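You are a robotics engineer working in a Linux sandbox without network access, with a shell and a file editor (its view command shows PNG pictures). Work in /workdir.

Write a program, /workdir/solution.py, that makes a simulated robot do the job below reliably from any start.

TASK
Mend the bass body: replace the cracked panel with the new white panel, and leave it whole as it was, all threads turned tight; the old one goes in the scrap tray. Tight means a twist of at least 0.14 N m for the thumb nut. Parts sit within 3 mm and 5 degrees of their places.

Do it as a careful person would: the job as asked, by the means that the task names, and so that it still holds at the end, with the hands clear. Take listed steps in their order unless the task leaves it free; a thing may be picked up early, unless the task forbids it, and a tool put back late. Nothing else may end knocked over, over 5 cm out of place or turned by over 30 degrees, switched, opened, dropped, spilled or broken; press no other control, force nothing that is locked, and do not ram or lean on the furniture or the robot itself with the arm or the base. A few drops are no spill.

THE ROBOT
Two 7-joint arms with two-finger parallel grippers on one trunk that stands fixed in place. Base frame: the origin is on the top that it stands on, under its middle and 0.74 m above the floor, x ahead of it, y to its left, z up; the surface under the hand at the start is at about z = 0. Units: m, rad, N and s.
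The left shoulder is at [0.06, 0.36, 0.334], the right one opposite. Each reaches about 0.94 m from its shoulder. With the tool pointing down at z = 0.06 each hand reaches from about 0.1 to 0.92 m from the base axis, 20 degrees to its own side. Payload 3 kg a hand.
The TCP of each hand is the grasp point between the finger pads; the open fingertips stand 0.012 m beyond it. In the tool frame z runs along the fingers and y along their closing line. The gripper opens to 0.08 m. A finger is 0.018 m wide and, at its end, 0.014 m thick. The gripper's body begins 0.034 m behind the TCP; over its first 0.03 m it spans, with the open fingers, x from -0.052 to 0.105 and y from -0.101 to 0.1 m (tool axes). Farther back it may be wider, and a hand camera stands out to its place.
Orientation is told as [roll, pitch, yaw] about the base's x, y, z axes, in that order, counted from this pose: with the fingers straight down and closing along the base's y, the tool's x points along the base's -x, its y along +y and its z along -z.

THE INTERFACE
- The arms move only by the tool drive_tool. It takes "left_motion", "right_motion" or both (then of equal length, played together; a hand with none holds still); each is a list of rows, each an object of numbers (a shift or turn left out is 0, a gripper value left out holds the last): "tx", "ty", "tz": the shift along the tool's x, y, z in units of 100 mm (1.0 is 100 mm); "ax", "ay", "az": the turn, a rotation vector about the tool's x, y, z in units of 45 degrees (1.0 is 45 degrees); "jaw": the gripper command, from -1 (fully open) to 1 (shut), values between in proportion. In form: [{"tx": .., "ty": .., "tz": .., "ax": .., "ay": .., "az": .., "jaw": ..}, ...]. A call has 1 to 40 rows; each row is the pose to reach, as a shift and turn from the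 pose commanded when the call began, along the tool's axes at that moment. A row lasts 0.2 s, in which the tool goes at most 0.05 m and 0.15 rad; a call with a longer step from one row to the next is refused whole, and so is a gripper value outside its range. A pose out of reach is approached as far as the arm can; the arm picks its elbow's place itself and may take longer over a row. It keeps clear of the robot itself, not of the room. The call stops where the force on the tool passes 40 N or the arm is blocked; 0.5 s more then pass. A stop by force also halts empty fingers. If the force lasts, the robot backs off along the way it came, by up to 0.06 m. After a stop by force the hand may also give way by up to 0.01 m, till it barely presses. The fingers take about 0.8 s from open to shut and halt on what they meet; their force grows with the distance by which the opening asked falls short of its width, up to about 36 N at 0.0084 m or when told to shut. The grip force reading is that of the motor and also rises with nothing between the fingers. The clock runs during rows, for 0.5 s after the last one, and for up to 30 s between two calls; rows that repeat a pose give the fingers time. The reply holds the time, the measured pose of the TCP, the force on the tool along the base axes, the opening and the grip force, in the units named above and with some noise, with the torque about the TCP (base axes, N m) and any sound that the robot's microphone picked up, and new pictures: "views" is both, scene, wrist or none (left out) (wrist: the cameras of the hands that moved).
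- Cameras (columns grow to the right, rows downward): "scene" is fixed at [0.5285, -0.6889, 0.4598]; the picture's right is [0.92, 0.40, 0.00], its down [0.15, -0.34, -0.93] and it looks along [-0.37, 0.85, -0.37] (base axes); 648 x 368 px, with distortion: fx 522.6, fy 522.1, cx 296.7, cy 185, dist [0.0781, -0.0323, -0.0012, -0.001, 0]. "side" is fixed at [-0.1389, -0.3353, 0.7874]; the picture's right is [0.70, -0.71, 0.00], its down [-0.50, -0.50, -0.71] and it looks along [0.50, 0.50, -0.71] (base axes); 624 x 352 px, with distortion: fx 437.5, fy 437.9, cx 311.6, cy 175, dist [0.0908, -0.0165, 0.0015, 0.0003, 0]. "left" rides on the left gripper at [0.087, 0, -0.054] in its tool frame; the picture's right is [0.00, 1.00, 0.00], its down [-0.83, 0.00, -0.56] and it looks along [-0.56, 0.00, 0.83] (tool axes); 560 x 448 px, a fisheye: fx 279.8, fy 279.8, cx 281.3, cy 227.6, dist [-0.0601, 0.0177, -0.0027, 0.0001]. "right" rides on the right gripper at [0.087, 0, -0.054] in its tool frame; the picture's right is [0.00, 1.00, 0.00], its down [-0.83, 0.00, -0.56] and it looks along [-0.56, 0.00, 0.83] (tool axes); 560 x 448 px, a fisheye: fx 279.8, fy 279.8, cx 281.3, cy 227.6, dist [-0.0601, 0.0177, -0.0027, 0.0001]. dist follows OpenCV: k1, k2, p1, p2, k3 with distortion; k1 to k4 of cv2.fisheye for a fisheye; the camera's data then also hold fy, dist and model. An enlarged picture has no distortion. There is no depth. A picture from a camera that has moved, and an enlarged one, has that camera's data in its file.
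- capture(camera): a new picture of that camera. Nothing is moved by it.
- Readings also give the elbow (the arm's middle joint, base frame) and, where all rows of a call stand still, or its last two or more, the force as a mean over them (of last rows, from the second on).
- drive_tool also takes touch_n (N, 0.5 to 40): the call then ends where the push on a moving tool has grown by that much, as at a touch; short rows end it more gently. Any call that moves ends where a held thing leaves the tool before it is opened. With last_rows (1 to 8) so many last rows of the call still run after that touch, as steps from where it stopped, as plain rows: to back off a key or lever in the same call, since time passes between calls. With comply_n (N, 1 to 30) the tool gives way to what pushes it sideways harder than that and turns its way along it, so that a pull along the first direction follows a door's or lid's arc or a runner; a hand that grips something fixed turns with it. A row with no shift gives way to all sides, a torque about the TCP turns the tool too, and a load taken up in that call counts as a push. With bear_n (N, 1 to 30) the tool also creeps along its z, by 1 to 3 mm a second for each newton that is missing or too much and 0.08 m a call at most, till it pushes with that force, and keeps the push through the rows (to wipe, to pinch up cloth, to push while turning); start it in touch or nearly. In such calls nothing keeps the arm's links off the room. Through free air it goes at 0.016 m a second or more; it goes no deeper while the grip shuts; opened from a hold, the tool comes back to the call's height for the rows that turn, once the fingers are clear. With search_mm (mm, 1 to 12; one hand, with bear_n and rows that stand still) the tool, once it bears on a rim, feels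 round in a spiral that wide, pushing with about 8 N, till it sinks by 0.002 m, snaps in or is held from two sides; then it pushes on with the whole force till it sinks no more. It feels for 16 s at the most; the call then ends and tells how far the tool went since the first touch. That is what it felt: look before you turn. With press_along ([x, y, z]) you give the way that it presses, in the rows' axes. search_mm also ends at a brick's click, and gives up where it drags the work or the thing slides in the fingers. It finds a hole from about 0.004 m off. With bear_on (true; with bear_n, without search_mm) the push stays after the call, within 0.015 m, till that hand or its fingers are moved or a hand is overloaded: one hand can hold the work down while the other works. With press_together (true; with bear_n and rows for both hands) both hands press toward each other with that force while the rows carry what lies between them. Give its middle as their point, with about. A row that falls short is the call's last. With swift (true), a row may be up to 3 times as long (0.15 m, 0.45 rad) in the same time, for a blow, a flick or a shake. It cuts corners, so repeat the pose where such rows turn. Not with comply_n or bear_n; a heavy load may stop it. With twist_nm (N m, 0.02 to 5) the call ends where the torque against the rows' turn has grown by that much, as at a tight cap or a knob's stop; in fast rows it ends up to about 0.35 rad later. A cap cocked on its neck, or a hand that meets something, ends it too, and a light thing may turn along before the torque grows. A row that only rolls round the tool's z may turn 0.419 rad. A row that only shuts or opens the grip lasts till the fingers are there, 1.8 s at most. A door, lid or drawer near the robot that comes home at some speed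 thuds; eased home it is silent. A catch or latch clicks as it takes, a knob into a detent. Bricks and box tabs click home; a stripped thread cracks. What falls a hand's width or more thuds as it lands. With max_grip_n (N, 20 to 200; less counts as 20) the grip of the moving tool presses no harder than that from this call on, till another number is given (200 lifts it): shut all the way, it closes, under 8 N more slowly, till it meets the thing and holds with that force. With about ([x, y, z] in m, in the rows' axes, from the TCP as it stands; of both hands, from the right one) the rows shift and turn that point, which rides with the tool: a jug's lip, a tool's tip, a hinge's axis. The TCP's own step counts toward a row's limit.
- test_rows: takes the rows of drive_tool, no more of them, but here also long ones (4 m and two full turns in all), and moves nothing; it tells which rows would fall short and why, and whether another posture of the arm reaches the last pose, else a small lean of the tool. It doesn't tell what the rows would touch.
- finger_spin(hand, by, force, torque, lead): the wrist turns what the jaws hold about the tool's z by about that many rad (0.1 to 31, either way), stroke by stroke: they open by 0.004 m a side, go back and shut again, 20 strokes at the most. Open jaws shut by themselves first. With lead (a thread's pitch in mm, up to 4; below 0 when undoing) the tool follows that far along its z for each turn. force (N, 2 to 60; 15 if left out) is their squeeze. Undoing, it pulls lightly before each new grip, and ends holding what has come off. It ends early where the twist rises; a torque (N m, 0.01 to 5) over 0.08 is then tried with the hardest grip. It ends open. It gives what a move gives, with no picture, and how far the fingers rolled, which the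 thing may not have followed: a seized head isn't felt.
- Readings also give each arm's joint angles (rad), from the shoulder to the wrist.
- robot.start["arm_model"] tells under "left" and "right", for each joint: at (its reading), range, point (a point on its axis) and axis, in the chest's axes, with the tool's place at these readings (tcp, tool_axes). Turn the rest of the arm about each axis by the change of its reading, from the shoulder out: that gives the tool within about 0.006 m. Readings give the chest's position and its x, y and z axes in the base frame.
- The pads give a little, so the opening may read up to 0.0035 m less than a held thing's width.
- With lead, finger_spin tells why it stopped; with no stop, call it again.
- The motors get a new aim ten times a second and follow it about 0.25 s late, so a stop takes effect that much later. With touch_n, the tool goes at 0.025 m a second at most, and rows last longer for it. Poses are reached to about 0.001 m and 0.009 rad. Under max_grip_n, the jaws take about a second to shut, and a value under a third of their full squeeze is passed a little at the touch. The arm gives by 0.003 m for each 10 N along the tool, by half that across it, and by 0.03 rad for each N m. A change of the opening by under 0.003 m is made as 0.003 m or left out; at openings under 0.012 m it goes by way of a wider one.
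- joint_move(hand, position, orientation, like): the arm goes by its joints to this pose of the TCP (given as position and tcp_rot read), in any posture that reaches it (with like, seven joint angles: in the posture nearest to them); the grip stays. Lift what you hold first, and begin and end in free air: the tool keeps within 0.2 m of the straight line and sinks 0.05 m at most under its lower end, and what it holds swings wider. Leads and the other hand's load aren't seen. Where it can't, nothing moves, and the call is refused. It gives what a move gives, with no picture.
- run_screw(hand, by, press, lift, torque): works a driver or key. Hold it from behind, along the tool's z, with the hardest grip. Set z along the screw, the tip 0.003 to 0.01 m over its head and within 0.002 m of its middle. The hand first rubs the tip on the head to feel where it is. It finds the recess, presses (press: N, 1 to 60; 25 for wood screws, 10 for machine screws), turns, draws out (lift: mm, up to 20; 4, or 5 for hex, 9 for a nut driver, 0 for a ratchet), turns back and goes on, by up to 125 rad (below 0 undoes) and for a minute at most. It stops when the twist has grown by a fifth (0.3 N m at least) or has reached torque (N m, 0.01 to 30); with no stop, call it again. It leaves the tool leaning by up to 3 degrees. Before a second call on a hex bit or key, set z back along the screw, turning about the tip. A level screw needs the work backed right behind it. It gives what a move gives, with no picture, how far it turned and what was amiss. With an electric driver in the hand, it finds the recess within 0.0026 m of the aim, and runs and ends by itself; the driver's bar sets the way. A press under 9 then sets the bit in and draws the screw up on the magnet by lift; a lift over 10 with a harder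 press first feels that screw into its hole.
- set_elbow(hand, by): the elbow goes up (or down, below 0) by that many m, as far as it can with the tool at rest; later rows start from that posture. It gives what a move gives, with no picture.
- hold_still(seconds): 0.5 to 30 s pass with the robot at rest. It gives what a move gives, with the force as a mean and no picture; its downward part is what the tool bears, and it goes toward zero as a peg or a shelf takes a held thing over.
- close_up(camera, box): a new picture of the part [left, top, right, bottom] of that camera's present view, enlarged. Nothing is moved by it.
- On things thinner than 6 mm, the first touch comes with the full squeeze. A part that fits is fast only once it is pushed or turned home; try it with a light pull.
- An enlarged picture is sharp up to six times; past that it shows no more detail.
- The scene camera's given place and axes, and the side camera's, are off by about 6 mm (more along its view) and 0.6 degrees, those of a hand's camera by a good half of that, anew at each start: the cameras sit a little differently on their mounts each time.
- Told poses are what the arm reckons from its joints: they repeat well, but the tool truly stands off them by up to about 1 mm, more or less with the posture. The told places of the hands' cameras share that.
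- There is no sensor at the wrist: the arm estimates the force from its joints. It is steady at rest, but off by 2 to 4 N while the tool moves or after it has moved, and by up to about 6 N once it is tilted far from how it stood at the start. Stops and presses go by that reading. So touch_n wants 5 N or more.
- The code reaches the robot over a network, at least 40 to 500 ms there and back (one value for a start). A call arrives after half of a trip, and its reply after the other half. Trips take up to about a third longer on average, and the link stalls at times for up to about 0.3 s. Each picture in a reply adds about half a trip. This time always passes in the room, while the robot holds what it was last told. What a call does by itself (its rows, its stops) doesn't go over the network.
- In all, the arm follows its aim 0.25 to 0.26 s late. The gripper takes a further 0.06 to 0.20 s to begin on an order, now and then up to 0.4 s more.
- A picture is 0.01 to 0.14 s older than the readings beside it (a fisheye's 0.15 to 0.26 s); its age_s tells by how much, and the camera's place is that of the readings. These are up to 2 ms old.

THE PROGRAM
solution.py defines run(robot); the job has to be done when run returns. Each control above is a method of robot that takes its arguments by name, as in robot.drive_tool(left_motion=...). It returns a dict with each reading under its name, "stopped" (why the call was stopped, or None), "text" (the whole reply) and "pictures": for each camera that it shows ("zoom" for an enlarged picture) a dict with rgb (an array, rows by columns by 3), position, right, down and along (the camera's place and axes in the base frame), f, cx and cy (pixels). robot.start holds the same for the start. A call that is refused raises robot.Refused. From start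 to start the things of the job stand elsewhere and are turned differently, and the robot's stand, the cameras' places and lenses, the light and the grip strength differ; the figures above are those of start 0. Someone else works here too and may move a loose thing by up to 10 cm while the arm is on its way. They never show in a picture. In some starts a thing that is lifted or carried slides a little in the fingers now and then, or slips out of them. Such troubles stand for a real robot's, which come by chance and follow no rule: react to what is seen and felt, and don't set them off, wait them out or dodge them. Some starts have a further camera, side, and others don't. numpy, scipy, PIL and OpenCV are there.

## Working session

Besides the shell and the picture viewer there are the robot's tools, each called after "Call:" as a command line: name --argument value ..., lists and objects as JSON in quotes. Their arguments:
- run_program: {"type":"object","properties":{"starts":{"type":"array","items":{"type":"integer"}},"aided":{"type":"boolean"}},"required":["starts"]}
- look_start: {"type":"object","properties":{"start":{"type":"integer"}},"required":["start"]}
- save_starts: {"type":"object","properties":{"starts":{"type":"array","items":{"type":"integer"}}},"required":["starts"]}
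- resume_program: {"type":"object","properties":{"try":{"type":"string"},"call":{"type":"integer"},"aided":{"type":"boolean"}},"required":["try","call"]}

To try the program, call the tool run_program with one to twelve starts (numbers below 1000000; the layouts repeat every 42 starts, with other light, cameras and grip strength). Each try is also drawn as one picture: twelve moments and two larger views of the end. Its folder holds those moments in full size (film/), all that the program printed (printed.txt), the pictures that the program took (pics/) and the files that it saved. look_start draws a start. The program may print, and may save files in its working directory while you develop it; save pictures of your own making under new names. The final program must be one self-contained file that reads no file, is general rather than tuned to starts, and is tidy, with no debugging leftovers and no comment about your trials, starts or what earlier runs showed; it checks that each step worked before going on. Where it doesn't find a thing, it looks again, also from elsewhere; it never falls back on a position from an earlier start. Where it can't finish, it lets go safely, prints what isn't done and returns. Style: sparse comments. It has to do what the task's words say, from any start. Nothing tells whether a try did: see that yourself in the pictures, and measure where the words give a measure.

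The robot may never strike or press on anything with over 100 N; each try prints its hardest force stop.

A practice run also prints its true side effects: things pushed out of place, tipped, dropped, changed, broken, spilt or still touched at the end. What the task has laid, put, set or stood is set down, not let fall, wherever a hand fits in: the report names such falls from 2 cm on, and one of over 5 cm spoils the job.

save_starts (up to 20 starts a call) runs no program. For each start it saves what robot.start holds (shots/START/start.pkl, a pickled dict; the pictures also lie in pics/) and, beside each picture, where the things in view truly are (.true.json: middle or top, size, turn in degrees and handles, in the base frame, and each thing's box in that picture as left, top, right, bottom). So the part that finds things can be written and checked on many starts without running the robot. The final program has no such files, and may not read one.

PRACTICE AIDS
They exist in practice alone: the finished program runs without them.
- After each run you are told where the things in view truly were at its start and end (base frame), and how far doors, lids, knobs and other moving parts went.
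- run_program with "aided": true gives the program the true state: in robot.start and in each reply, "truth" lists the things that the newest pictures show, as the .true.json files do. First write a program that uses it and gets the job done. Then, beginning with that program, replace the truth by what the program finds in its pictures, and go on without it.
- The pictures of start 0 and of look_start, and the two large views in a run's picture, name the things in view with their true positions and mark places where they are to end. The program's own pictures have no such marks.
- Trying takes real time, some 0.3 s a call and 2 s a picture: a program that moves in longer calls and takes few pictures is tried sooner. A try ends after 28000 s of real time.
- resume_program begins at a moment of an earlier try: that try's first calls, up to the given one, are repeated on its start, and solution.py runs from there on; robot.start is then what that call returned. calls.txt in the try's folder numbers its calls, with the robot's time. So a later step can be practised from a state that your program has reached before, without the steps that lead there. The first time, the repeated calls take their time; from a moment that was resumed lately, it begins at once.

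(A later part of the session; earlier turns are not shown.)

Call:
run_program --starts '[100,101,102,103,104,105,106,107,108,109,110,111]' --aided false

```text
start 100: the program ran to its end; ended at 1057 s after 437 calls; force stops 0; side effects: none; picture: runs/035_start100/film.png
truly, at the start (base frame, m): white panel middle [0.173, 0.175, 0.012], turned -90.0 degrees; thumb nut middle [0.204, -0.041, 0.056], turned -90.0 degrees; dome knob middle [0.204, -0.041, 0.071], turned -90.0 degrees; thumb nut middle [0.204, -0.089, 0.056], turned -90.0 degrees; dome knob middle [0.204, -0.089, 0.071], turned -90.0 degrees; thumb nut middle [0.204, -0.137, 0.056], turned -90.0 degrees; dome knob middle [0.204, -0.137, 0.071], turned -90.0 degrees; switch tip middle [0.204, -0.185, 0.067], turned -90.0 degrees; cracked panel middle [0.204, -0.113, 0.048], turned -90.0 degrees; scrap tray top [0.306, 0.216, 0.004], turned -99.0 degrees; leaflet middle [0.504, 0.254, 0.133], turned -93.0 degrees; bass body middle [0.299, -0.19, 0.038], turned -90.0 degrees; scrap tray middle [0.306, 0.216, 0.013], turned -99.0 degrees
truly, at the end (base frame, m): white panel middle [0.206, -0.111, 0.048], turned -90.0 degrees; thumb nut middle [0.206, -0.039, 0.056], turned 90.0 degrees; dome knob middle [0.206, -0.039, 0.071], turned -90.0 degrees; thumb nut middle [0.206, -0.087, 0.056], turned 106.0 degrees; dome knob middle [0.206, -0.087, 0.071], turned -91.0 degrees; thumb nut middle [0.206, -0.135, 0.056], turned 104.0 degrees; dome knob middle [0.206, -0.135, 0.071], turned -90.0 degrees; switch tip middle [0.205, -0.183, 0.067], turned -91.0 degrees; cracked panel middle [0.309, 0.216, 0.008], turned -99.0 degrees; scrap tray top [0.306, 0.216, 0.004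], turned -99.0 degrees; bass body middle [0.3, -0.188, 0.038], turned -91.0 degrees; patch plug middle [0.241, -0.621, 0.007], turned 132.0 degrees; scrap tray middle [0.306, 0.216, 0.013], turned -99.0 degrees
Done.

start 101: the program ran to its end; ended at 1081 s after 405 calls; force stops 0; side effects: none; picture: runs/035_start101/film.png
truly, at the start (base frame, m): white panel middle [0.223, 0.175, 0.012], turned -90.0 degrees; thumb nut middle [0.254, -0.041, 0.056], turned -90.0 degrees; dome knob middle [0.254, -0.041, 0.071], turned -90.0 degrees; thumb nut middle [0.254, -0.089, 0.056], turned -90.0 degrees; dome knob middle [0.254, -0.089, 0.071], turned -90.0 degrees; thumb nut middle [0.254, -0.137, 0.056], turned -90.0 degrees; dome knob middle [0.254, -0.137, 0.071], turned -90.0 degrees; switch tip middle [0.254, -0.185, 0.067], turned -90.0 degrees; cracked panel middle [0.254, -0.113, 0.048], turned -90.0 degrees; scrap tray top [0.342, 0.2, 0.004], turned -86.0 degrees; leaflet middle [0.545, 0.263, 0.133], turned -85.0 degrees; bass body middle [0.349, -0.19, 0.038], turned -90.0 degrees; scrap tray middle [0.342, 0.2, 0.013], turned -86.0 degrees
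truly, at the end (base frame, m): white panel middle [0.253, -0.109, 0.048], turned -91.0 degrees; thumb nut middle [0.254, -0.038, 0.056], turned 106.0 degrees; dome knob middle [0.254, -0.038, 0.071], turned -90.0 degrees; thumb nut middle [0.254, -0.086, 0.056], turned 101.0 degrees; dome knob middle [0.254, -0.086, 0.071], turned -91.0 degrees; thumb nut middle [0.253, -0.134, 0.056], turned 103.0 degrees; dome knob middle [0.253, -0.134, 0.071], turned -91.0 degrees; switch tip middle [0.253, -0.182, 0.067], turned -91.0 degrees; cracked panel middle [0.343, 0.199, 0.008], turned -86.0 degrees; scrap tray top [0.342, 0.2, 0.004], turned -86.0 degrees; bass body middle [0.348, -0.187, 0.038], turned -91.0 degrees; patch plug middle [0.291, -0.621, 0.007], turned 132.0 degrees; scrap tray middle [0.342, 0.2, 0.013], turned -86.0 degrees; patch plug middle [0.249, -0.621, 0.007], turned 8.0 degrees
Done.

start 102: the program ran to its end; ended at 954 s after 410 calls; force stops 0; side effects: none; picture: runs/035_start102/film.png
truly, at the start (base frame, m): white panel middle [0.223, 0.175, 0.012], turned -90.0 degrees; thumb nut middle [0.254, -0.041, 0.056], turned -90.0 degrees; dome knob middle [0.254, -0.041, 0.071], turned -90.0 degrees; thumb nut middle [0.254, -0.089, 0.056], turned -90.0 degrees; dome knob middle [0.254, -0.089, 0.071], turned -90.0 degrees; thumb nut middle [0.254, -0.137, 0.056], turned -90.0 degrees; dome knob middle [0.254, -0.137, 0.071], turned -90.0 degrees; switch tip middle [0.254, -0.185, 0.067], turned -90.0 degrees; cracked panel middle [0.254, -0.113, 0.048], turned -90.0 degrees; scrap tray top [0.367, 0.217, 0.004], turned -83.0 degrees; leaflet middle [0.562, 0.257, 0.133], turned -89.0 degrees; bass body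 middle [0.349, -0.19, 0.038], turned -90.0 degrees; scrap tray middle [0.367, 0.217, 0.013], turned -83.0 degrees
truly, at the end (base frame, m): white panel middle [0.256, -0.111, 0.048], turned -91.0 degrees; thumb nut middle [0.256, -0.039, 0.056], turned 85.0 degrees; dome knob middle [0.256, -0.039, 0.071], turned -90.0 degrees; thumb nut middle [0.255, -0.087, 0.056], turned 106.0 degrees; dome knob middle [0.255, -0.087, 0.071], turned -90.0 degrees; thumb nut middle [0.255, -0.135, 0.056], turned 104.0 degrees; dome knob middle [0.255, -0.135, 0.071], turned -90.0 degrees; switch tip middle [0.254, -0.183, 0.067], turned -90.0 degrees; cracked panel middle [0.369, 0.218, 0.008], turned -83.0 degrees; scrap tray top [0.367, 0.217, 0.004], turned -83.0 degrees; bass body middle [0.349, -0.188, 0.038], turned -91.0 degrees; patch plug middle [0.291, -0.621, 0.007], turned 132.0 degrees; patch plug middle [0.249, -0.621, 0.007], turned 8.0 degrees; scrap tray middle [0.367, 0.217, 0.013], turned -83.0 degrees
Done.

start 103: the program ran to its end; ended at 1050 s after 428 calls; force stops 0; side effects: none; picture: runs/035_start103/film.png
truly, at the start (base frame, m): white panel middle [0.173, 0.175, 0.012], turned -90.0 degrees; thumb nut middle [0.204, -0.041, 0.056], turned -90.0 degrees; dome knob middle [0.204, -0.041, 0.071], turned -90.0 degrees; thumb nut middle [0.204, -0.089, 0.056], turned -90.0 degrees; dome knob middle [0.204, -0.089, 0.071], turned -90.0 degrees; thumb nut middle [0.204, -0.137, 0.056], turned -90.0 degrees; dome knob middle [0.204, -0.137, 0.071], turned -90.0 degrees; switch tip middle [0.204, -0.185, 0.067], turned -90.0 degrees; cracked panel middle [0.204, -0.113, 0.048], turned -90.0 degrees; scrap tray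 top [0.265, 0.2, 0.004], turned -90.0 degrees; leaflet middle [0.52, 0.263, 0.133], turned -93.0 degrees; bass body middle [0.299, -0.19, 0.038], turned -90.0 degrees; scrap tray middle [0.265, 0.2, 0.013], turned -90.0 degrees
truly, at the end (base frame, m): white panel middle [0.206, -0.107, 0.048], turned -91.0 degrees; thumb nut middle [0.207, -0.036, 0.056], turned 104.0 degrees; dome knob middle [0.207, -0.036, 0.071], turned -92.0 degrees; thumb nut middle [0.206, -0.084, 0.056], turned 106.0 degrees; dome knob middle [0.206, -0.084, 0.071], turned -91.0 degrees; thumb nut middle [0.205, -0.132, 0.056], turned 105.0 degrees; dome knob middle [0.205, -0.132, 0.071], turned -91.0 degrees; switch tip middle [0.204, -0.18, 0.067], turned -91.0 degrees; cracked panel middle [0.266, 0.201, 0.008], turned -90.0 degrees; scrap tray top [0.265, 0.2, 0.004], turned -90.0 degrees; bass body middle [0.299, -0.187, 0.038], turned -91.0 degrees; scrap tray middle [0.265, 0.2, 0.013], turned -90.0 degrees; patch plug middle [0.241, -0.621, 0.007], turned 132.0 degrees
Done.

start 104: the program ran to its end; ended at 1054 s after 418 calls; force stops 0; side effects: none; picture: runs/035_start104/film.png
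truly, at the start (base frame, m): white panel middle [0.273, 0.225, 0.012], turned -90.0 degrees; thumb nut middle [0.304, 0.009, 0.056], turned -90.0 degrees; dome knob middle [0.304, 0.009, 0.071], turned -90.0 degrees; thumb nut middle [0.304, -0.039, 0.056], turned -90.0 degrees; dome knob middle [0.304, -0.039, 0.071], turned -90.0 degrees; thumb nut middle [0.304, -0.087, 0.056], turned -90.0 degrees; dome knob middle [0.304, -0.087, 0.071], turned -90.0 degrees; switch tip middle [0.304, -0.135, 0.067], turned -90.0 degrees; cracked panel middle [0.304, -0.063, 0.048], turned -90.0 degrees; scrap tray top [0.386, 0.269, 0.004], turned -76.0 degrees; leaflet middle [0.624, 0.321, 0.133], turned -90.0 degrees; scrap tray middle [0.386, 0.269, 0.013], turned -76.0 degrees; bass body middle [0.399, -0.14, 0.038], turned -90.0 degrees
truly, at the end (base frame, m): white panel middle [0.306, -0.059, 0.048], turned -91.0 degrees; thumb nut middle [0.308, 0.013, 0.056], turned 101.0 degrees; dome knob middle [0.308, 0.013, 0.071], turned -91.0 degrees; thumb nut middle [0.307, -0.035, 0.056], turned 103.0 degrees; dome knob middle [0.307, -0.035, 0.071], turned -91.0 degrees; thumb nut middle [0.306, -0.083, 0.056], turned 104.0 degrees; dome knob middle [0.306, -0.083, 0.071], turned -91.0 degrees; switch tip middle [0.305, -0.131, 0.067], turned -91.0 degrees; cracked panel middle [0.388, 0.27, 0.008], turned -77.0 degrees; scrap tray top [0.386, 0.269, 0.004], turned -76.0 degrees; bass body middle [0.4, -0.137, 0.038], turned -91.0 degrees; patch plug middle [0.341, -0.571, 0.007], turned 132.0 degrees; patch plug middle [0.299, -0.571, 0.007], turned 8.0 degrees; power plug middle [0.257, -0.578, 0.006], turned 8.0 degrees; patch lead middle [0.32, -0.688, 0.003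]; power plug middle [0.215, -0.578, 0.006], turned 98.0 degrees
Done.

start 105: the program ran to its end; ended at 928 s after 412 calls; force stops 0; side effects: none; picture: runs/035_start105/film.png
truly, at the start (base frame, m): white panel middle [0.224, 0.277, 0.012], turned -91.0 degrees; thumb nut middle [0.254, 0.059, 0.056], turned -90.0 degrees; dome knob middle [0.254, 0.059, 0.071], turned -90.0 degrees; thumb nut middle [0.254, 0.011, 0.056], turned -90.0 degrees; dome knob middle [0.254, 0.011, 0.071], turned -90.0 degrees; thumb nut middle [0.254, -0.037, 0.056], turned -90.0 degrees; dome knob middle [0.254, -0.037, 0.071], turned -90.0 degrees; switch tip middle [0.254, -0.085, 0.067], turned -90.0 degrees; cracked panel middle [0.254, -0.013, 0.048], turned -90.0 degrees; scrap tray top [0.321, 0.295, 0.004], turned -86.0 degrees; leaflet middle [0.567, 0.367, 0.133], turned -93.0 degrees; scrap tray middle [0.321, 0.295, 0.013], turned -86.0 degrees; bass body middle [0.349, -0.09, 0.038], turned -90.0 degrees
truly, at the end (base frame, m): white panel middle [0.253, -0.009, 0.048], turned -90.0 degrees; thumb nut middle [0.253, 0.062, 0.056], turned 106.0 degrees; dome knob middle [0.253, 0.062, 0.071], turned -91.0 degrees; thumb nut middle [0.253, 0.014, 0.056], turned 104.0 degrees; dome knob middle [0.253, 0.014, 0.071], turned -90.0 degrees; thumb nut middle [0.253, -0.034, 0.056], turned 104.0 degrees; dome knob middle [0.253, -0.034, 0.071], turned -90.0 degrees; switch tip middle [0.252, -0.082, 0.067], turned -91.0 degrees; cracked panel middle [0.322, 0.295, 0.008], turned -86.0 degrees; scrap tray top [0.321, 0.295, 0.004], turned -86.0 degrees; bass body middle [0.347, -0.087, 0.038], turned -90.0 degrees; patch plug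 middle [0.291, -0.521, 0.007], turned 132.0 degrees; patch plug middle [0.249, -0.521, 0.007], turned 8.0 degrees; scrap tray middle [0.321, 0.295, 0.013], turned -86.0 degrees; patch lead middle [0.27, -0.638, 0.003]; power plug middle [0.207, -0.528, 0.006], turned 8.0 degrees
Done.

start 106: the program ran to its end; ended at 988 s after 419 calls; force stops 1, the hardest at 40 N; side effects: none; picture: runs/035_start106/film.png
truly, at the start (base frame, m): white panel middle [0.223, 0.175, 0.012], turned -90.0 degrees; thumb nut middle [0.254, -0.041, 0.056], turned -90.0 degrees; dome knob middle [0.254, -0.041, 0.071], turned -90.0 degrees; thumb nut middle [0.254, -0.089, 0.056], turned -90.0 degrees; dome knob middle [0.254, -0.089, 0.071], turned -90.0 degrees; thumb nut middle [0.254, -0.137, 0.056], turned -90.0 degrees; dome knob middle [0.254, -0.137, 0.071], turned -90.0 degrees; switch tip middle [0.254, -0.185, 0.067], turned -90.0 degrees; cracked panel middle [0.254, -0.113, 0.048], turned -90.0 degrees; scrap tray top [0.33, 0.197, 0.004], turned -82.0 degrees; leaflet middle [0.566, 0.269, 0.133], turned -92.0 degrees; bass body middle [0.349, -0.19, 0.038], turned -90.0 degrees; scrap tray middle [0.33, 0.197, 0.013], turned -82.0 degrees
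truly, at the end (base frame, m): white panel middle [0.256, -0.112, 0.048], turned -90.0 degrees; thumb nut middle [0.256, -0.04, 0.056], turned 106.0 degrees; dome knob middle [0.256, -0.04, 0.071], turned -90.0 degrees; thumb nut middle [0.256, -0.088, 0.056], turned 84.0 degrees; dome knob middle [0.256, -0.088, 0.071], turned -90.0 degrees; thumb nut middle [0.255, -0.136, 0.056], turned 101.0 degrees; dome knob middle [0.255, -0.136, 0.071], turned -90.0 degrees; switch tip middle [0.255, -0.184, 0.067], turned -90.0 degrees; cracked panel middle [0.332, 0.195, 0.008], turned -82.0 degrees; scrap tray top [0.33, 0.197, 0.004], turned -82.0 degrees; bass body middle [0.35, -0.189, 0.038], turned -90.0 degrees; patch plug middle [0.291, -0.621, 0.007], turned 132.0 degrees; scrap tray middle [0.33, 0.197, 0.013], turned -82.0 degrees; patch plug middle [0.249, -0.621, 0.007], turned 8.0 degrees
Done.

start 107: the program ran to its end; ended at 1185 s after 431 calls; force stops 0; side effects: none; picture: runs/035_start107/film.png
truly, at the start (base frame, m): white panel middle [0.223, 0.175, 0.012], turned -90.0 degrees; thumb nut middle [0.254, -0.041, 0.056], turned -90.0 degrees; dome knob middle [0.254, -0.041, 0.071], turned -90.0 degrees; thumb nut middle [0.254, -0.089, 0.056], turned -90.0 degrees; dome knob middle [0.254, -0.089, 0.071], turned -90.0 degrees; thumb nut middle [0.254, -0.137, 0.056], turned -90.0 degrees; dome knob middle [0.254, -0.137, 0.071], turned -90.0 degrees; switch tip middle [0.254, -0.185, 0.067], turned -90.0 degrees; cracked panel middle [0.254, -0.113, 0.048], turned -90.0 degrees; scrap tray top [0.34, 0.231, 0.004], turned -96.0 degrees; leaflet middle [0.555, 0.267, 0.133], turned -88.0 degrees; scrap tray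 middle [0.34, 0.231, 0.013], turned -96.0 degrees; bass body middle [0.349, -0.19, 0.038], turned -90.0 degrees
truly, at the end (base frame, m): white panel middle [0.254, -0.11, 0.048], turned -90.0 degrees; thumb nut middle [0.254, -0.039, 0.056], turned 100.0 degrees; dome knob middle [0.254, -0.039, 0.071], turned -91.0 degrees; thumb nut middle [0.254, -0.087, 0.056], turned 98.0 degrees; dome knob middle [0.254, -0.087, 0.071], turned -90.0 degrees; thumb nut middle [0.254, -0.135, 0.056], turned 106.0 degrees; dome knob middle [0.254, -0.135, 0.071], turned -90.0 degrees; switch tip middle [0.253, -0.183, 0.067], turned -91.0 degrees; cracked panel middle [0.341, 0.233, 0.008], turned -96.0 degrees; scrap tray top [0.34, 0.231, 0.004], turned -96.0 degrees; bass body middle [0.348, -0.188, 0.038], turned -90.0 degrees; patch plug middle [0.291, -0.621, 0.007], turned 132.0 degrees; patch plug middle [0.249, -0.621, 0.007], turned 8.0 degrees
Done.

start 108: the program ran to its end; ended at 1002 s after 410 calls; force stops 0; side effects: none; picture: runs/035_start108/film.png
truly, at the start (base frame, m): white panel middle [0.223, 0.125, 0.012], turned -90.0 degrees; thumb nut middle [0.254, -0.091, 0.056], turned -90.0 degrees; dome knob middle [0.254, -0.091, 0.071], turned -90.0 degrees; thumb nut middle [0.254, -0.139, 0.056], turned -90.0 degrees; dome knob middle [0.254, -0.139, 0.071], turned -90.0 degrees; thumb nut middle [0.254, -0.187, 0.056], turned -90.0 degrees; dome knob middle [0.254, -0.187, 0.071], turned -90.0 degrees; switch tip middle [0.254, -0.235, 0.067], turned -90.0 degrees; cracked panel middle [0.254, -0.163, 0.048], turned -90.0 degrees; scrap tray top [0.322, 0.16, 0.004], turned -93.0 degrees; leaflet middle [0.571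, 0.213, 0.133], turned -89.0 degrees; scrap tray middle [0.322, 0.16, 0.013], turned -93.0 degrees; bass body middle [0.349, -0.24, 0.038], turned -90.0 degrees; patch plug middle [0.291, -0.671, 0.007], turned 132.0 degrees
truly, at the end (base frame, m): white panel middle [0.253, -0.164, 0.048], turned -90.0 degrees; thumb nut middle [0.253, -0.091, 0.056], turned 106.0 degrees; dome knob middle [0.253, -0.091, 0.071], turned -89.0 degrees; thumb nut middle [0.253, -0.139, 0.056], turned 104.0 degrees; dome knob middle [0.253, -0.139, 0.071], turned -90.0 degrees; thumb nut middle [0.254, -0.187, 0.056], turned 105.0 degrees; dome knob middle [0.254, -0.187, 0.071], turned -89.0 degrees; switch tip middle [0.254, -0.235, 0.067], turned -90.0 degrees; cracked panel middle [0.324, 0.156, 0.008], turned -93.0 degrees; scrap tray top [0.322, 0.16, 0.004], turned -93.0 degrees; bass body middle [0.349, -0.24, 0.038], turned -90.0 degrees; patch plug middle [0.291, -0.671, 0.007], turned 132.0 degrees; scrap tray middle [0.322, 0.16, 0.013], turned -93.0 degrees
Done.

start 109: the program ran to its end; ended at 986 s after 447 calls; force stops 0; side effects: none; picture: runs/035_start109/film.png
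truly, at the start (base frame, m): white panel middle [0.273, 0.175, 0.012], turned -90.0 degrees; thumb nut middle [0.304, -0.041, 0.056], turned -90.0 degrees; dome knob middle [0.304, -0.041, 0.071], turned -90.0 degrees; thumb nut middle [0.304, -0.089, 0.056], turned -90.0 degrees; dome knob middle [0.304, -0.089, 0.071], turned -90.0 degrees; thumb nut middle [0.304, -0.137, 0.056], turned -90.0 degrees; dome knob middle [0.304, -0.137, 0.071], turned -90.0 degrees; switch tip middle [0.304, -0.185, 0.067], turned -90.0 degrees; cracked panel middle [0.304, -0.113, 0.048], turned -90.0 degrees; scrap tray top [0.398, 0.195, 0.004], turned -107.0 degrees; leaflet middle [0.615, 0.254, 0.133], turned -95.0 degrees; scrap tray middle [0.398, 0.195, 0.013], turned -107.0 degrees; bass body middle [0.399, -0.19, 0.038], turned -90.0 degrees
truly, at the end (base frame, m): white panel middle [0.304, -0.111, 0.048], turned -91.0 degrees; thumb nut middle [0.304, -0.039, 0.056], turned 108.0 degrees; dome knob middle [0.304, -0.039, 0.071], turned -91.0 degrees; thumb nut middle [0.304, -0.087, 0.056], turned 106.0 degrees; dome knob middle [0.304, -0.087, 0.071], turned -90.0 degrees; thumb nut middle [0.304, -0.135, 0.056], turned 75.0 degrees; dome knob middle [0.304, -0.135, 0.071], turned -91.0 degrees; switch tip middle [0.303, -0.183, 0.067], turned -90.0 degrees; cracked panel middle [0.399, 0.195, 0.008], turned -107.0 degrees; scrap tray top [0.398, 0.195, 0.004], turned -107.0 degrees; bass body middle [0.398, -0.188, 0.038], turned -90.0 degrees; patch plug middle [0.341, -0.621, 0.007], turned 132.0 degrees; patch plug middle [0.299, -0.621, 0.007], turned 8.0 degrees; scrap tray middle [0.398, 0.195, 0.013], turned -107.0 degrees; power plug middle [0.257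, -0.628, 0.006], turned 8.0 degrees; power plug middle [0.215, -0.628, 0.006], turned 98.0 degrees
Done.

start 110: the program ran to its end; ended at 981 s after 409 calls; force stops 1, the hardest at 40 N; side effects: none; picture: runs/035_start110/film.png
truly, at the start (base frame, m): white panel middle [0.223, 0.175, 0.012], turned -90.0 degrees; thumb nut middle [0.254, -0.041, 0.056], turned -90.0 degrees; dome knob middle [0.254, -0.041, 0.071], turned -90.0 degrees; thumb nut middle [0.254, -0.089, 0.056], turned -90.0 degrees; dome knob middle [0.254, -0.089, 0.071], turned -90.0 degrees; thumb nut middle [0.254, -0.137, 0.056], turned -90.0 degrees; dome knob middle [0.254, -0.137, 0.071], turned -90.0 degrees; switch tip middle [0.254, -0.185, 0.067], turned -90.0 degrees; cracked panel middle [0.254, -0.113, 0.048], turned -90.0 degrees; scrap tray top [0.329, 0.217, 0.004], turned -82.0 degrees; leaflet middle [0.561, 0.266, 0.133], turned -87.0 degrees; bass body middle [0.349, -0.19, 0.038], turned -90.0 degrees; scrap tray middle [0.329, 0.217, 0.013], turned -82.0 degrees
truly, at the end (base frame, m): white panel middle [0.258, -0.109, 0.048], turned -91.0 degrees; thumb nut middle [0.259, -0.037, 0.056], turned 104.0 degrees; dome knob middle [0.259, -0.037, 0.071], turned -91.0 degrees; thumb nut middle [0.258, -0.085, 0.056], turned 104.0 degrees; dome knob middle [0.258, -0.085, 0.071], turned -90.0 degrees; thumb nut middle [0.257, -0.133, 0.056], turned 104.0 degrees; dome knob middle [0.257, -0.133, 0.071], turned -91.0 degrees; switch tip middle [0.256, -0.181, 0.067], turned -91.0 degrees; cracked panel middle [0.33, 0.216, 0.008], turned -82.0 degrees; scrap tray top [0.329, 0.217, 0.004], turned -82.0 degrees; bass body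 middle [0.351, -0.188, 0.038], turned -91.0 degrees; patch plug middle [0.291, -0.621, 0.007], turned 132.0 degrees; patch plug middle [0.249, -0.621, 0.007], turned 8.0 degrees; scrap tray middle [0.329, 0.217, 0.013], turned -82.0 degrees
Done.

start 111: the program ran to its end; ended at 1139 s after 427 calls; force stops 0; side effects: none; picture: runs/035_start111/film.png
truly, at the start (base frame, m): white panel middle [0.273, 0.125, 0.012], turned -90.0 degrees; thumb nut middle [0.304, -0.091, 0.056], turned -90.0 degrees; dome knob middle [0.304, -0.091, 0.071], turned -90.0 degrees; thumb nut middle [0.304, -0.139, 0.056], turned -90.0 degrees; dome knob middle [0.304, -0.139, 0.071], turned -90.0 degrees; thumb nut middle [0.304, -0.187, 0.056], turned -90.0 degrees; dome knob middle [0.304, -0.187, 0.071], turned -90.0 degrees; switch tip middle [0.304, -0.235, 0.067], turned -90.0 degrees; cracked panel middle [0.304, -0.163, 0.048], turned -90.0 degrees; scrap tray top [0.397, 0.18, 0.004], turned -92.0 degrees; leaflet middle [0.627, 0.21, 0.133], turned -90.0 degrees; bass body middle [0.399, -0.24, 0.038], turned -90.0 degrees; scrap tray middle [0.397, 0.18, 0.013], turned -92.0 degrees
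truly, at the end (base frame, m): white panel middle [0.306, -0.159, 0.048], turned -90.0 degrees; thumb nut middle [0.306, -0.088, 0.056], turned 105.0 degrees; dome knob middle [0.306, -0.088, 0.071], turned -91.0 degrees; thumb nut middle [0.306, -0.136, 0.056], turned 87.0 degrees; dome knob middle [0.306, -0.136, 0.071], turned -91.0 degrees; thumb nut middle [0.305, -0.184, 0.056], turned 102.0 degrees; dome knob middle [0.305, -0.184, 0.071], turned -91.0 degrees; switch tip middle [0.304, -0.232, 0.067], turned -92.0 degrees; cracked panel middle [0.397, 0.182, 0.008], turned -92.0 degrees; scrap tray top [0.397, 0.18, 0.004], turned -92.0 degrees; bass body middle [0.399, -0.238, 0.038], turned -91.0 degrees; patch plug middle [0.341, -0.671, 0.007], turned 132.0 degrees; patch plug middle [0.299, -0.671, 0.007], turned 8.0 degrees; power plug middle [0.257, -0.678, 0.006], turned 8.0 degrees
Done.
```

```bash
cd /workdir && cat dev/sum.sh; dev/sum.sh 035; grep -n "40 N\|passed\|force on the tool pass" runs/035_start1{06,10}/log.txt | cut -c1-260; grep -c crack runs/035_*/log.txt | head -0; grep -h heard runs/035_*/log.txt | grep -o "\['heard[^]]*\]" | sed 's/[0-9.]\+//g' | sort | uniq -c
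```

```text
#!/bin/bash
# usage: sum.sh runprefix
for d in runs/$1_start*; do echo "== $d $(tail -1 $d/printed.txt | cut -c1-150)"; grep -n "TROUBLE\|Traceback" $d/log.txt | cut -c1-100 | tr '\n' ';'; grep -c "INSERT" $d/log.txt; grep -o "heard: [a-z ,]*" $d/log.txt | sort | uniq -c | tr -s ' \n' ' '; echo; done
== runs/035_start100 Done.
186:TROUBLE take_off a part slipped from the fingers;1
 4 heard: pop 4 heard: snap 
== runs/035_start101 Done.
1
 4 heard: pop 4 heard: snap 
== runs/035_start102 Done.
1
 4 heard: pop 4 heard: snap 
== runs/035_start103 Done.
4
 4 heard: pop 4 heard: snap 
== runs/035_start104 Done.
1
 4 heard: pop 4 heard: snap 
== runs/035_start105 Done.
1
 4 heard: pop 4 heard: snap 
== runs/035_start106 Done.
380:TROUBLE put_on the left hand met something;1
 4 heard: pop 4 heard: snap 
== runs/035_start107 Done.
110:TROUBLE take_off a part slipped from the fingers;1
 4 heard: pop 4 heard: snap 
== runs/035_start108 Done.
1
 4 heard: pop 4 heard: snap 
== runs/035_start109 Done.
313:TROUBLE put_on a part slipped from the fingers;388:TROUBLE put_on a part slipped from the fingers;1
 4 heard: pop 4 heard: snap 
== runs/035_start110 Done.
1
 4 heard: pop 4 heard: snap 
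== runs/035_start111 Done.
243:TROUBLE mount a part slipped from the fingers;1
 4 heard: pop 4 heard: snap 
runs/035_start106/log.txt:379:  #326 t773.2 l [0.254, -0.1374, 0.0659] [-3.733, -0.003, 0.004] F [-0.3, -0.4, 0.8] Mz 0.01 op 0.0313 0.0 stopped in row 4 (left hand): the force on the tool passed its limit at 40 N (the readings  
runs/035_start110/log.txt:269:  #227 t507.2 l [0.2558, -0.0397, 0.0746] [-1.578, 0.003, -0.004] F [0.7, 0.6, 0.1] Mz 0.04 op 0.0202 41.8 6 stopped in row 12 (left hand): the force on the tool passed its limit at 40 N (the reading  
     48 ['heard: pop']
     48 ['heard: snap']
```

View /workdir/runs/035_start109/film.png

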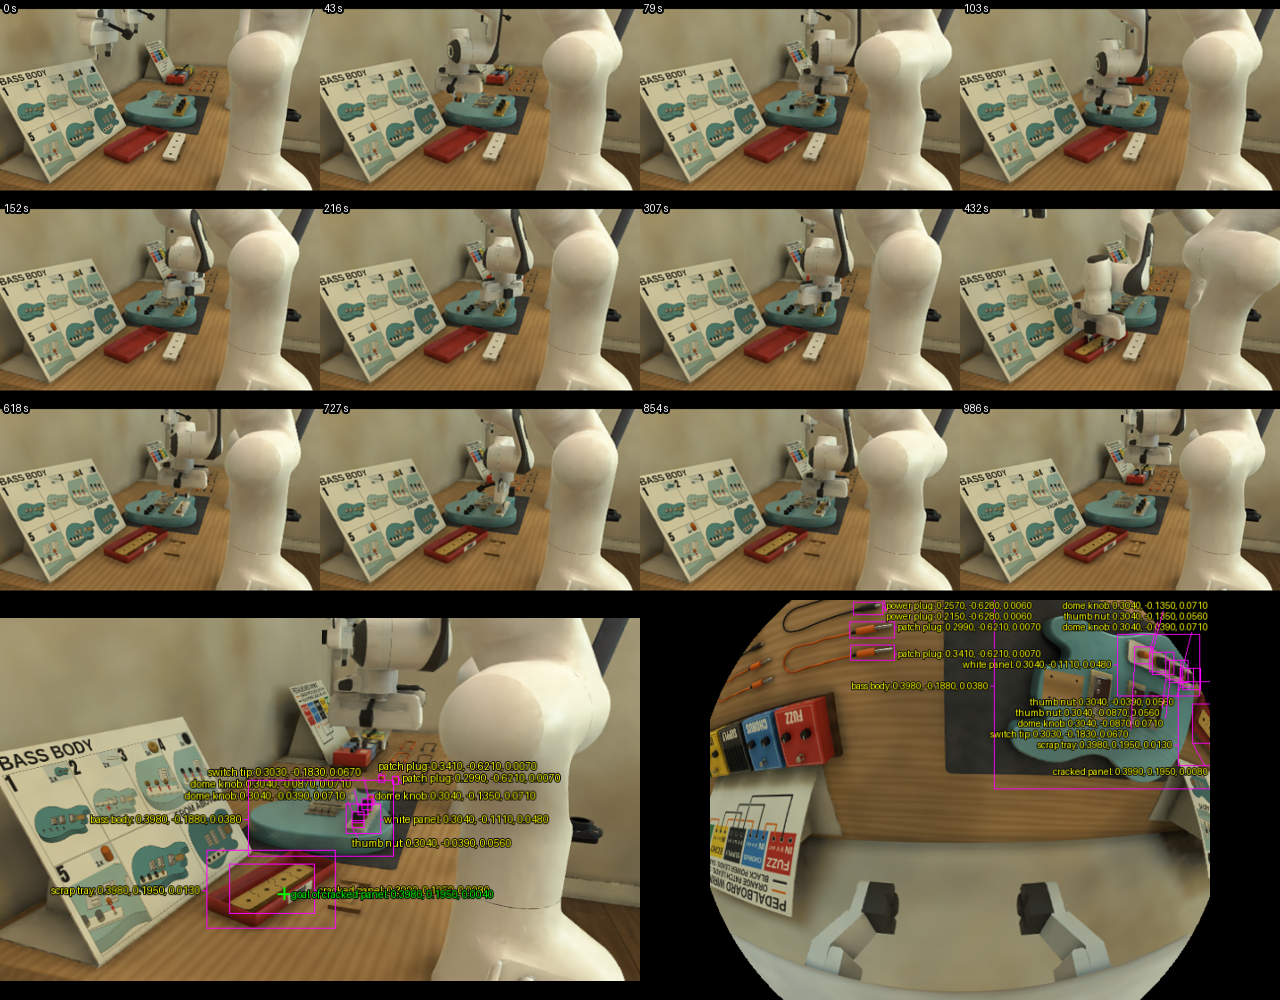

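```bash
cd /workdir && sed -n 362,392p runs/035_start106/log.txt | cut -c1-330; echo; sed -n 260,276p runs/035_start110/log.txt | cut -c1-250; echo; grep -n -B6 -A1 INSERT runs/035_start103/log.txt | cut -c1-200
```

```text
  #310 t729.5 l [0.3296, -0.0726, 0.0974] [-1.578, 0.0, 0.002] F [-1.9, -0.1, 1.5] Mz 0.03 op 0.0206 41.0   
  #311 t731.3 l [0.2543, -0.138, 0.0963] [-1.578, 0.002, 0.002] F [-0.7, 0.9, 1.1] Mz 0.15 op 0.0206 40.8   
  #312 t732.3 l [0.2541, -0.1379, 0.0943] [-1.578, 0.0, 0.003] F [-0.4, 0.7, 1.5] Mz 0.02 op 0.0206 40.9   
  #313 t735.4 l [0.2533, -0.1366, 0.073] [-1.578, 0.002, -0.004] F [-1.2, 0.6, 0.7] Mz 0.11 op 0.0202 40.9 6 stopped in row 12 (left hand): the force on the tool changed by as much as was asked; the   
THREAD thumb nut 1 0.073
  #314 t736.4 l [0.2544, -0.1373, 0.0733] [-1.578, 0.002, -0.004] F [-0.6, 0.2, 0.8] Mz 0.17 op 0.0313 0.1   
  #315 t737.6 l [0.2545, -0.1379, 0.0672] [-1.578, 0.002, -0.004] F [-0.6, 0.2, 1.3] Mz 0.02 op 0.0313 0.0   
  #316 t740.4 l [0.2547, -0.1359, 0.0663] [0.003, 0.002, -0.003] F [-1.1, 6.1, 1.2] Mz 0.1 op 0.0211 41.1   
  #317 t743.0 l [0.2531, -0.1357, 0.0667] [-4.003, -0.002, -0.004] F [-4.3, 8.6, 6.2] Mz -0.06 op 0.0211 40.8 0.3   
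  #318 t747.6 l [0.2548, -0.1359, 0.066] [0.003, 0.0, 0.0] F [-0.8, 4.5, 2.0] Mz 0.02 op 0.0204 40.8   
  #319 t750.3 l [0.253, -0.1359, 0.0667] [-4.002, -0.005, -0.002] F [-5.3, 7.6, 5.6] Mz 0.13 op 0.0204 40.7 0.3   
  #320 t754.8 l [0.2549, -0.136, 0.0669] [0.009, 0.001, -0.002] F [-1.7, 5.9, 3.6] Mz 0.06 op 0.0209 40.6   
  #321 t757.4 l [0.2527, -0.1357, 0.0676] [-3.998, -0.004, -0.003] F [-5.0, 9.6, 9.0] Mz 0.04 op 0.0209 41.0 0.3   
  #322 t761.9 l [0.2544, -0.1359, 0.0659] [0.003, -0.002, 0.002] F [-1.3, 4.0, 2.7] Mz 0.07 op 0.0207 41.0   
  #323 t764.5 l [0.2531, -0.1359, 0.0668] [-3.995, -0.0, -0.003] F [-5.6, 6.6, 5.2] Mz -0.04 op 0.0207 41.2 0.3   
  #324 t768.7 l [0.2547, -0.1357, 0.0657] [0.003, 0.002, 0.0] F [-1.4, 3.1, -0.1] Mz 0.1 op 0.0202 41.2   
  #325 t771.4 l [0.253, -0.1359, 0.0664] [-3.997, -0.001, 0.002] F [-5.7, 6.9, 5.1] Mz 0.05 op 0.0202 41.6 0.3   
  #326 t773.2 l [0.254, -0.1374, 0.0659] [-3.733, -0.003, 0.004] F [-0.3, -0.4, 0.8] Mz 0.01 op 0.0313 0.0 stopped in row 4 (left hand): the force on the tool passed its limit at 40 N (the readings  
TROUBLE put_on the left hand met something
  #327 t774.0 l [0.2539, -0.1374, 0.0659] [-3.733, -0.003, 0.004] F [-0.8, -0.1, 0.4] Mz 0.04 op 0.0354 0.0   
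  #328 t775.0 l [0.2541, -0.1371, 0.1201] [-3.733, -0.002, 0.001] F [0.0, 0.5, 1.0] Mz 0.04 op 0.0354 0.1   
  #329 t779.0 l [0.2544, -0.1375, 0.1206] [-1.574, -0.003, -0.003] F [0.5, -0.1, 0.8] Mz 0.09 op 0.0354 0.0   
  #330 t780.4 l [0.254, -0.1775, 0.1198] [-1.577, 0.002, -0.0] F [-0.9, 0.8, 1.7] Mz 0.12 op 0.0354 0.0 wrist   
SEE watch white panel [0.2552, -0.114, 0.048] yaw 89.6 tilt 0 sure 0.99 sw 0.49 
  #331 t781.9 l [0.2548, -0.1264, 0.1199] [-1.577, 0.002, -0.0] F [-0.1, 0.1, 0.5] Mz 0.13 op 0.0354 0.1 wrist   
SEE on post thumb nut [0.2539, -0.1368, 0.0598] yaw 0.0 tilt 0 sure 0.88 sw 0.17 
  #332 t783.0 l [0.2549, -0.1265, 0.1198] [-1.577, 0.002, -0.0] F [0.0, 0.0, 0.5] Mz 0.14 op 0.0313 0.1   
  #333 t786.0 l [0.2547, -0.1379, 0.067] [-1.577, 0.002, -0.0] F [-0.4, -0.2, 0.4] Mz 0.0 op 0.0313 0.0   
  #334 t788.7 l [0.2555, -0.1359, 0.0665] [0.003, 0.004, 0.003] F [0.5, 5.0, 3.1] Mz 0.03 op 0.0211 40.8   
  #335 t791.3 l [0.2529, -0.1357, 0.067] [-4.01, 0.004, 0.001] F [-6.0, 11.8, 5.2] Mz 0.01 op 0.0209 41.5 0.3   
  #336 t795.5 l [0.2553, -0.136, 0.0664] [0.005, -0.0, 0.004] F [-0.5, 4.6, 1.9] Mz 0.05 op 0.0206 40.7   

  #219 t494.8 l [0.333, -0.0012, 0.1184] [-1.581, -0.002, -0.005] F [-0.2, 0.5, 0.2] Mz -0.08 op 0.0338 0.0 wrist   
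SEE standing thumb nut [0.3328, -0.0011, 0.0481] yaw 0.0 tilt 0 sure 0.86 sw 0.56 
  #220 t495.7 l [0.3329, -0.0007, 0.0964] [-1.58, 0.001, -0.002] F [-1.3, 0.7, 0.3] Mz -0.04 op 0.0338 0.1   
  #221 t496.7 l [0.3329, -0.0007, 0.0964] [-1.58, 0.003, -0.002] F [-1.7, 1.1, 0.8] Mz -0.03 op 0.0338 0.0   
  #222 t498.9 l [0.3326, -0.0012, 0.0574] [-1.581, 0.003, -0.002] F [-0.2, 1.2, 2.5] Mz 0.11 op 0.0338 0.1 10   
  #223 t500.1 l [0.3326, -0.0011, 0.0574] [-1.581, 0.003, -0.002] F [0.0, 1.5, 2.2] Mz 0.11 op 0.0202 41.9   
  #224 t501.6 l [0.3324, -0.0008, 0.0961] [-1.58, 0.003, -0.002] F [-0.9, 0.0, 0.5] Mz -0.18 op 0.0202 41.8   
  #225 t503.2 l [0.2571, -0.0397, 0.0971] [-1.58, -0.004, 0.005] F [-0.3, 1.0, -0.8] Mz -0.07 op 0.0202 42.3   
  #226 t504.2 l [0.2565, -0.0396, 0.0942] [-1.578, -0.005, 0.005] F [0.1, -1.2, -0.1] Mz -0.08 op 0.0202 42.0   
  #227 t507.2 l [0.2558, -0.0397, 0.0746] [-1.578, 0.003, -0.004] F [0.7, 0.6, 0.1] Mz 0.04 op 0.0202 41.8 6 stopped in row 12 (left hand): the force on the tool passed its limit at 40 N (the reading  
THREAD thumb nut 3 0.0746
  #228 t508.3 l [0.2559, -0.0397, 0.0745] [-1.578, 0.003, -0.004] F [0.6, 1.1, 0.6] Mz 0.06 op 0.0313 0.0   
  #229 t509.5 l [0.2563, -0.0397, 0.067] [-1.578, 0.004, 0.007] F [-0.4, 0.1, 0.4] Mz 0.16 op 0.0313 0.2   
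  #230 t512.5 l [0.2569, -0.0399, 0.0664] [0.085, -0.001, 0.007] F [-1.2, 3.3, -0.2] Mz 0.0 op 0.021 42.3   
  #231 t516.0 l [0.2556, -0.0391, 0.0658] [-3.925, 0.004, 0.001] F [-4.1, 4.7, 1.6] Mz -0.01 op 0.021 42.0 0.3   
  #232 t520.5 l [0.2562, -0.0397, 0.0662] [0.089, -0.0, 0.005] F [-1.9, 4.0, -0.5] Mz -0.07 op 0.0204 41.6   
  #233 t524.0 l [0.2559, -0.0396, 0.0656] [-3.916, 0.001, 0.001] F [-0.5, 0.3, -0.2] Mz 0.02 op 0.0204 42.1 0.3   

250-  #213 t471.4 r [0.1736, 0.1989, 0.0232] [1.566, 0.004, 0.005] F [0.0, -0.2, 2.6] Mz 0.35 op 0.0414 41.4   
251-  #214 t474.9 r [0.174, 0.1986, 0.0966] [1.565, -0.002, 0.002] F [0.3, 0.9, 0.4] Mz -0.19 op 0.0414 41.0   
252-  #215 t478.4 r [0.205, -0.0877, 0.097] [1.565, 0.002, -0.0] F [-0.1, 0.8, 0.0] Mz 0.14 op 0.0414 40.7 wrist   
253-SEE held white panel [0.204, -0.113, 0.0863] yaw 89.8 tilt 0 sure 0.95 sw -0.02 
254-  #216 t479.7 r [0.2053, -0.0863, 0.0929] [1.567, 0.002, -0.0] F [0.3, 1.0, -0.5] Mz 0.32 op 0.0414 41.2   
255-  #217 t482.5 r [0.2053, -0.0867, 0.0766] [1.565, 0.002, -0.002] F [0.2, -0.2, 0.3] Mz 0.33 op 0.0414 40.7 7 stopped in row 11 (right hand): the force on the tool changed by as much as was asked; 
256:INSERT (0, 0) 0.018
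257-  #218 t483.8 r [0.2056, -0.0861, 0.0976] [1.559, -0.005, 0.0] F [0.0, 0.7, 0.0] Mz -0.07 op 0.0414 40.0   
258-  #219 t485.1 r [0.2056, -0.086, 0.098] [1.559, -0.005, -0.002] F [0.3, 1.2, 0.0] Mz 0.01 op 0.0414 41.0 wrist   
259-SEE held white panel [0.2047, -0.1113, 0.0873] yaw 89.3 tilt 0 sure 0.97 sw -0.01 
260-  #220 t486.3 r [0.2055, -0.0862, 0.0934] [1.559, -0.004, -0.002] F [1.4, 0.6, -0.5] Mz 0.12 op 0.0414 40.9   
261-  #221 t489.1 r [0.2055, -0.0865, 0.0763] [1.565, -0.002, 0.005] F [0.0, -0.2, -1.4] Mz 0.17 op 0.0414 40.7 7 stopped in row 11 (right hand): the force on the tool changed by as much as was asked;
262:INSERT (0, 0) 0.0176
263-  #222 t490.4 r [0.2054, -0.0864, 0.098] [1.565, -0.002, 0.005] F [0.2, 0.4, -0.5] Mz -0.13 op 0.0414 40.9   
264-  #223 t491.7 r [0.2054, -0.0863, 0.0978] [1.565, -0.002, 0.005] F [0.1, 0.4, -0.6] Mz -0.14 op 0.0414 41.4 wrist   
265-SEE held white panel [0.2046, -0.1113, 0.0873] yaw 89.7 tilt 0 sure 0.96 sw -0.01 
266-  #224 t492.9 r [0.2051, -0.0853, 0.0939] [1.565, 0.0, 0.005] F [-0.3, 1.9, -0.1] Mz 0.25 op 0.0414 40.7   
267-  #225 t495.8 r [0.205, -0.0864, 0.0765] [1.566, -0.01, 0.004] F [0.2, -0.5, -0.2] Mz 0.09 op 0.0414 41.3 7 stopped in row 11 (right hand): the force on the tool changed by as much as was asked; t
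268:INSERT (0.001, 0) 0.0181
269-  #226 t497.1 r [0.206, -0.0856, 0.0974] [1.566, -0.009, 0.002] F [0.5, 0.7, -0.6] Mz -0.12 op 0.0414 40.5   
270-  #227 t498.3 r [0.2057, -0.0865, 0.0977] [1.557, -0.009, 0.002] F [0.8, 1.7, -0.1] Mz -0.09 op 0.0414 41.2 wrist   
271-SEE held white panel [0.2048, -0.112, 0.087] yaw 89.2 tilt 0 sure 0.96 sw -0.02 
272-  #228 t499.5 r [0.205, -0.087, 0.094] [1.557, -0.012, 0.01] F [0.9, 1.1, 0.0] Mz 0.22 op 0.0414 40.9   
273-  #229 t504.2 r [0.2057, -0.0868, 0.0591] [1.566, -0.012, 0.009] F [-0.9, 1.2, -0.1] Mz 0.16 op 0.0414 40.8 7 stopped in row 20 (right hand): the force on the tool changed by as much as was asked;
274:INSERT (-0.001, 0) 0.0005
275-  #230 t505.3 r [0.2057, -0.0867, 0.0591] [1.566, -0.012, 0.009] F [-0.8, 1.1, 0.4] Mz 0.18 op 0.0534 0.0   
```

```bash
cd /workdir && for f in runs/0{28,29,30,31,32,33,34,35}_start*/log.txt; do n=$(grep -c INSERT $f); [ "$n" -gt 1 ] && echo "$f $(grep INSERT $f | cut -c8- | tr '\n' ';')"; done; ls -d runs/0{28,29,30,31,32,33,34,35}_start* | wc -l; grep -n "^326\|#326\| 326" runs/035_start106/calls.txt | cut -c1-700; grep -n "SEE take\|SEE calibrate\|MOUNT\|SEE mounted" runs/035_start103/log.txt; grep "SEE watch" runs/035_start103/log.txt
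```

```text
runs/034_start79/log.txt (0, 0) 0.0172;(0, 0) -0.0;
runs/035_start103/log.txt (0, 0) 0.018;(0, 0) 0.0176;(0.001, 0) 0.0181;(-0.001, 0) 0.0005;
54
326:326 773.2 s drive_tool
14:SEE calibrate cracked panel [0.2041, -0.1128, 0.048] yaw 89.8 tilt 0 sure 0.81 sw 0.17 
15:MOUNT [3.9771, -0.5598, -4.0726, 0.0698, 1.5083, -1.807] 4
202:SEE calibrate cracked panel [0.2046, -0.1118, 0.048] yaw 89.6 tilt 0 sure 0.98 sw 0.18 
203:MOUNT [1.7596, 1.7381, -4.5472, -3.2439, 0.4442, -5.6702] 4
217:SEE take cracked panel [0.2047, -0.1117, 0.048] yaw 89.6 tilt 0 sure 0.97 sw 0.27 
219:SEE take cracked panel [0.2045, -0.1117, 0.048] yaw 89.5 tilt 0 sure 0.97 sw 0.31 
245:SEE take white panel [0.1733, 0.1751, 0.0124] yaw 89.8 tilt 0 sure 1.0 sw 0.22 
247:SEE take white panel [0.1732, 0.175, 0.0124] yaw 89.8 tilt 0 sure 0.99 sw 0.22 
278:SEE mounted white panel [0.2049, -0.1112, 0.0486] yaw 89.7 tilt 0 sure 0.99 sw 0.18 
SEE watch cracked panel [0.205, -0.1126, 0.048] yaw 89.8 tilt 0 sure 1.0 sw 0.11 
SEE watch cracked panel [0.2045, -0.1129, 0.048] yaw 89.7 tilt 0 sure 0.99 sw 0.11 
SEE watch cracked panel [0.2041, -0.1129, 0.048] yaw 89.7 tilt 0 sure 1.0 sw 0.2 
SEE watch cracked panel [0.2043, -0.1129, 0.048] yaw 89.7 tilt 0 sure 1.0 sw 0.25 
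SEE watch cracked panel [0.2045, -0.113, 0.048] yaw 89.7 tilt 0 sure 0.98 sw 0.22 
SEE watch cracked panel [0.2047, -0.1126, 0.048] yaw 89.7 tilt 0 sure 1.0 sw 0.24 
SEE watch cracked panel [0.2045, -0.1124, 0.048] yaw 89.6 tilt 0 sure 1.0 sw 0.25 
SEE watch white panel [0.2055, -0.1112, 0.048] yaw 89.7 tilt 0 sure 1.0 sw 0.31 
SEE watch white panel [0.2059, -0.1106, 0.048] yaw 89.4 tilt 0 sure 1.0 sw 0.24 
SEE watch white panel [0.206, -0.1105, 0.048] yaw 89.4 tilt 0 sure 1.0 sw 0.2 
SEE watch white panel [0.2062, -0.1087, 0.048] yaw 89.1 tilt 0 sure 1.0 sw 0.22 
SEE watch white panel [0.206, -0.1083, 0.048] yaw 89.1 tilt 0 sure 0.99 sw 0.19 
SEE watch white panel [0.2065, -0.1075, 0.048] yaw 88.8 tilt 0 sure 0.99 sw 0.24 
SEE watch white panel [0.2059, -0.1075, 0.048] yaw 88.8 tilt 0 sure 1.0 sw 0.22 
SEE watch white panel [0.2062, -0.1075, 0.048] yaw 88.8 tilt 0 sure 1.0 sw 0.21 
SEE watch white panel [0.2064, -0.1075, 0.048] yaw 88.8 tilt 0 sure 1.0 sw 0.29 
SEE watch white panel [0.2066, -0.1075, 0.048] yaw 88.8 tilt 0 sure 1.0 sw 0.2 
SEE watch white panel [0.2065, -0.1072, 0.048] yaw 88.8 tilt 0 sure 0.99 sw 0.24 
SEE watch white panel [0.2064, -0.1068, 0.048] yaw 88.7 tilt 0 sure 0.99 sw 0.27 
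SEE watch white panel [0.2069, -0.1071, 0.048] yaw 88.8 tilt 0 sure 1.0 sw 0.1 
SEE watch white panel [0.2068, -0.107, 0.048] yaw 88.8 tilt 0 sure 1.0 sw 0.24 
```

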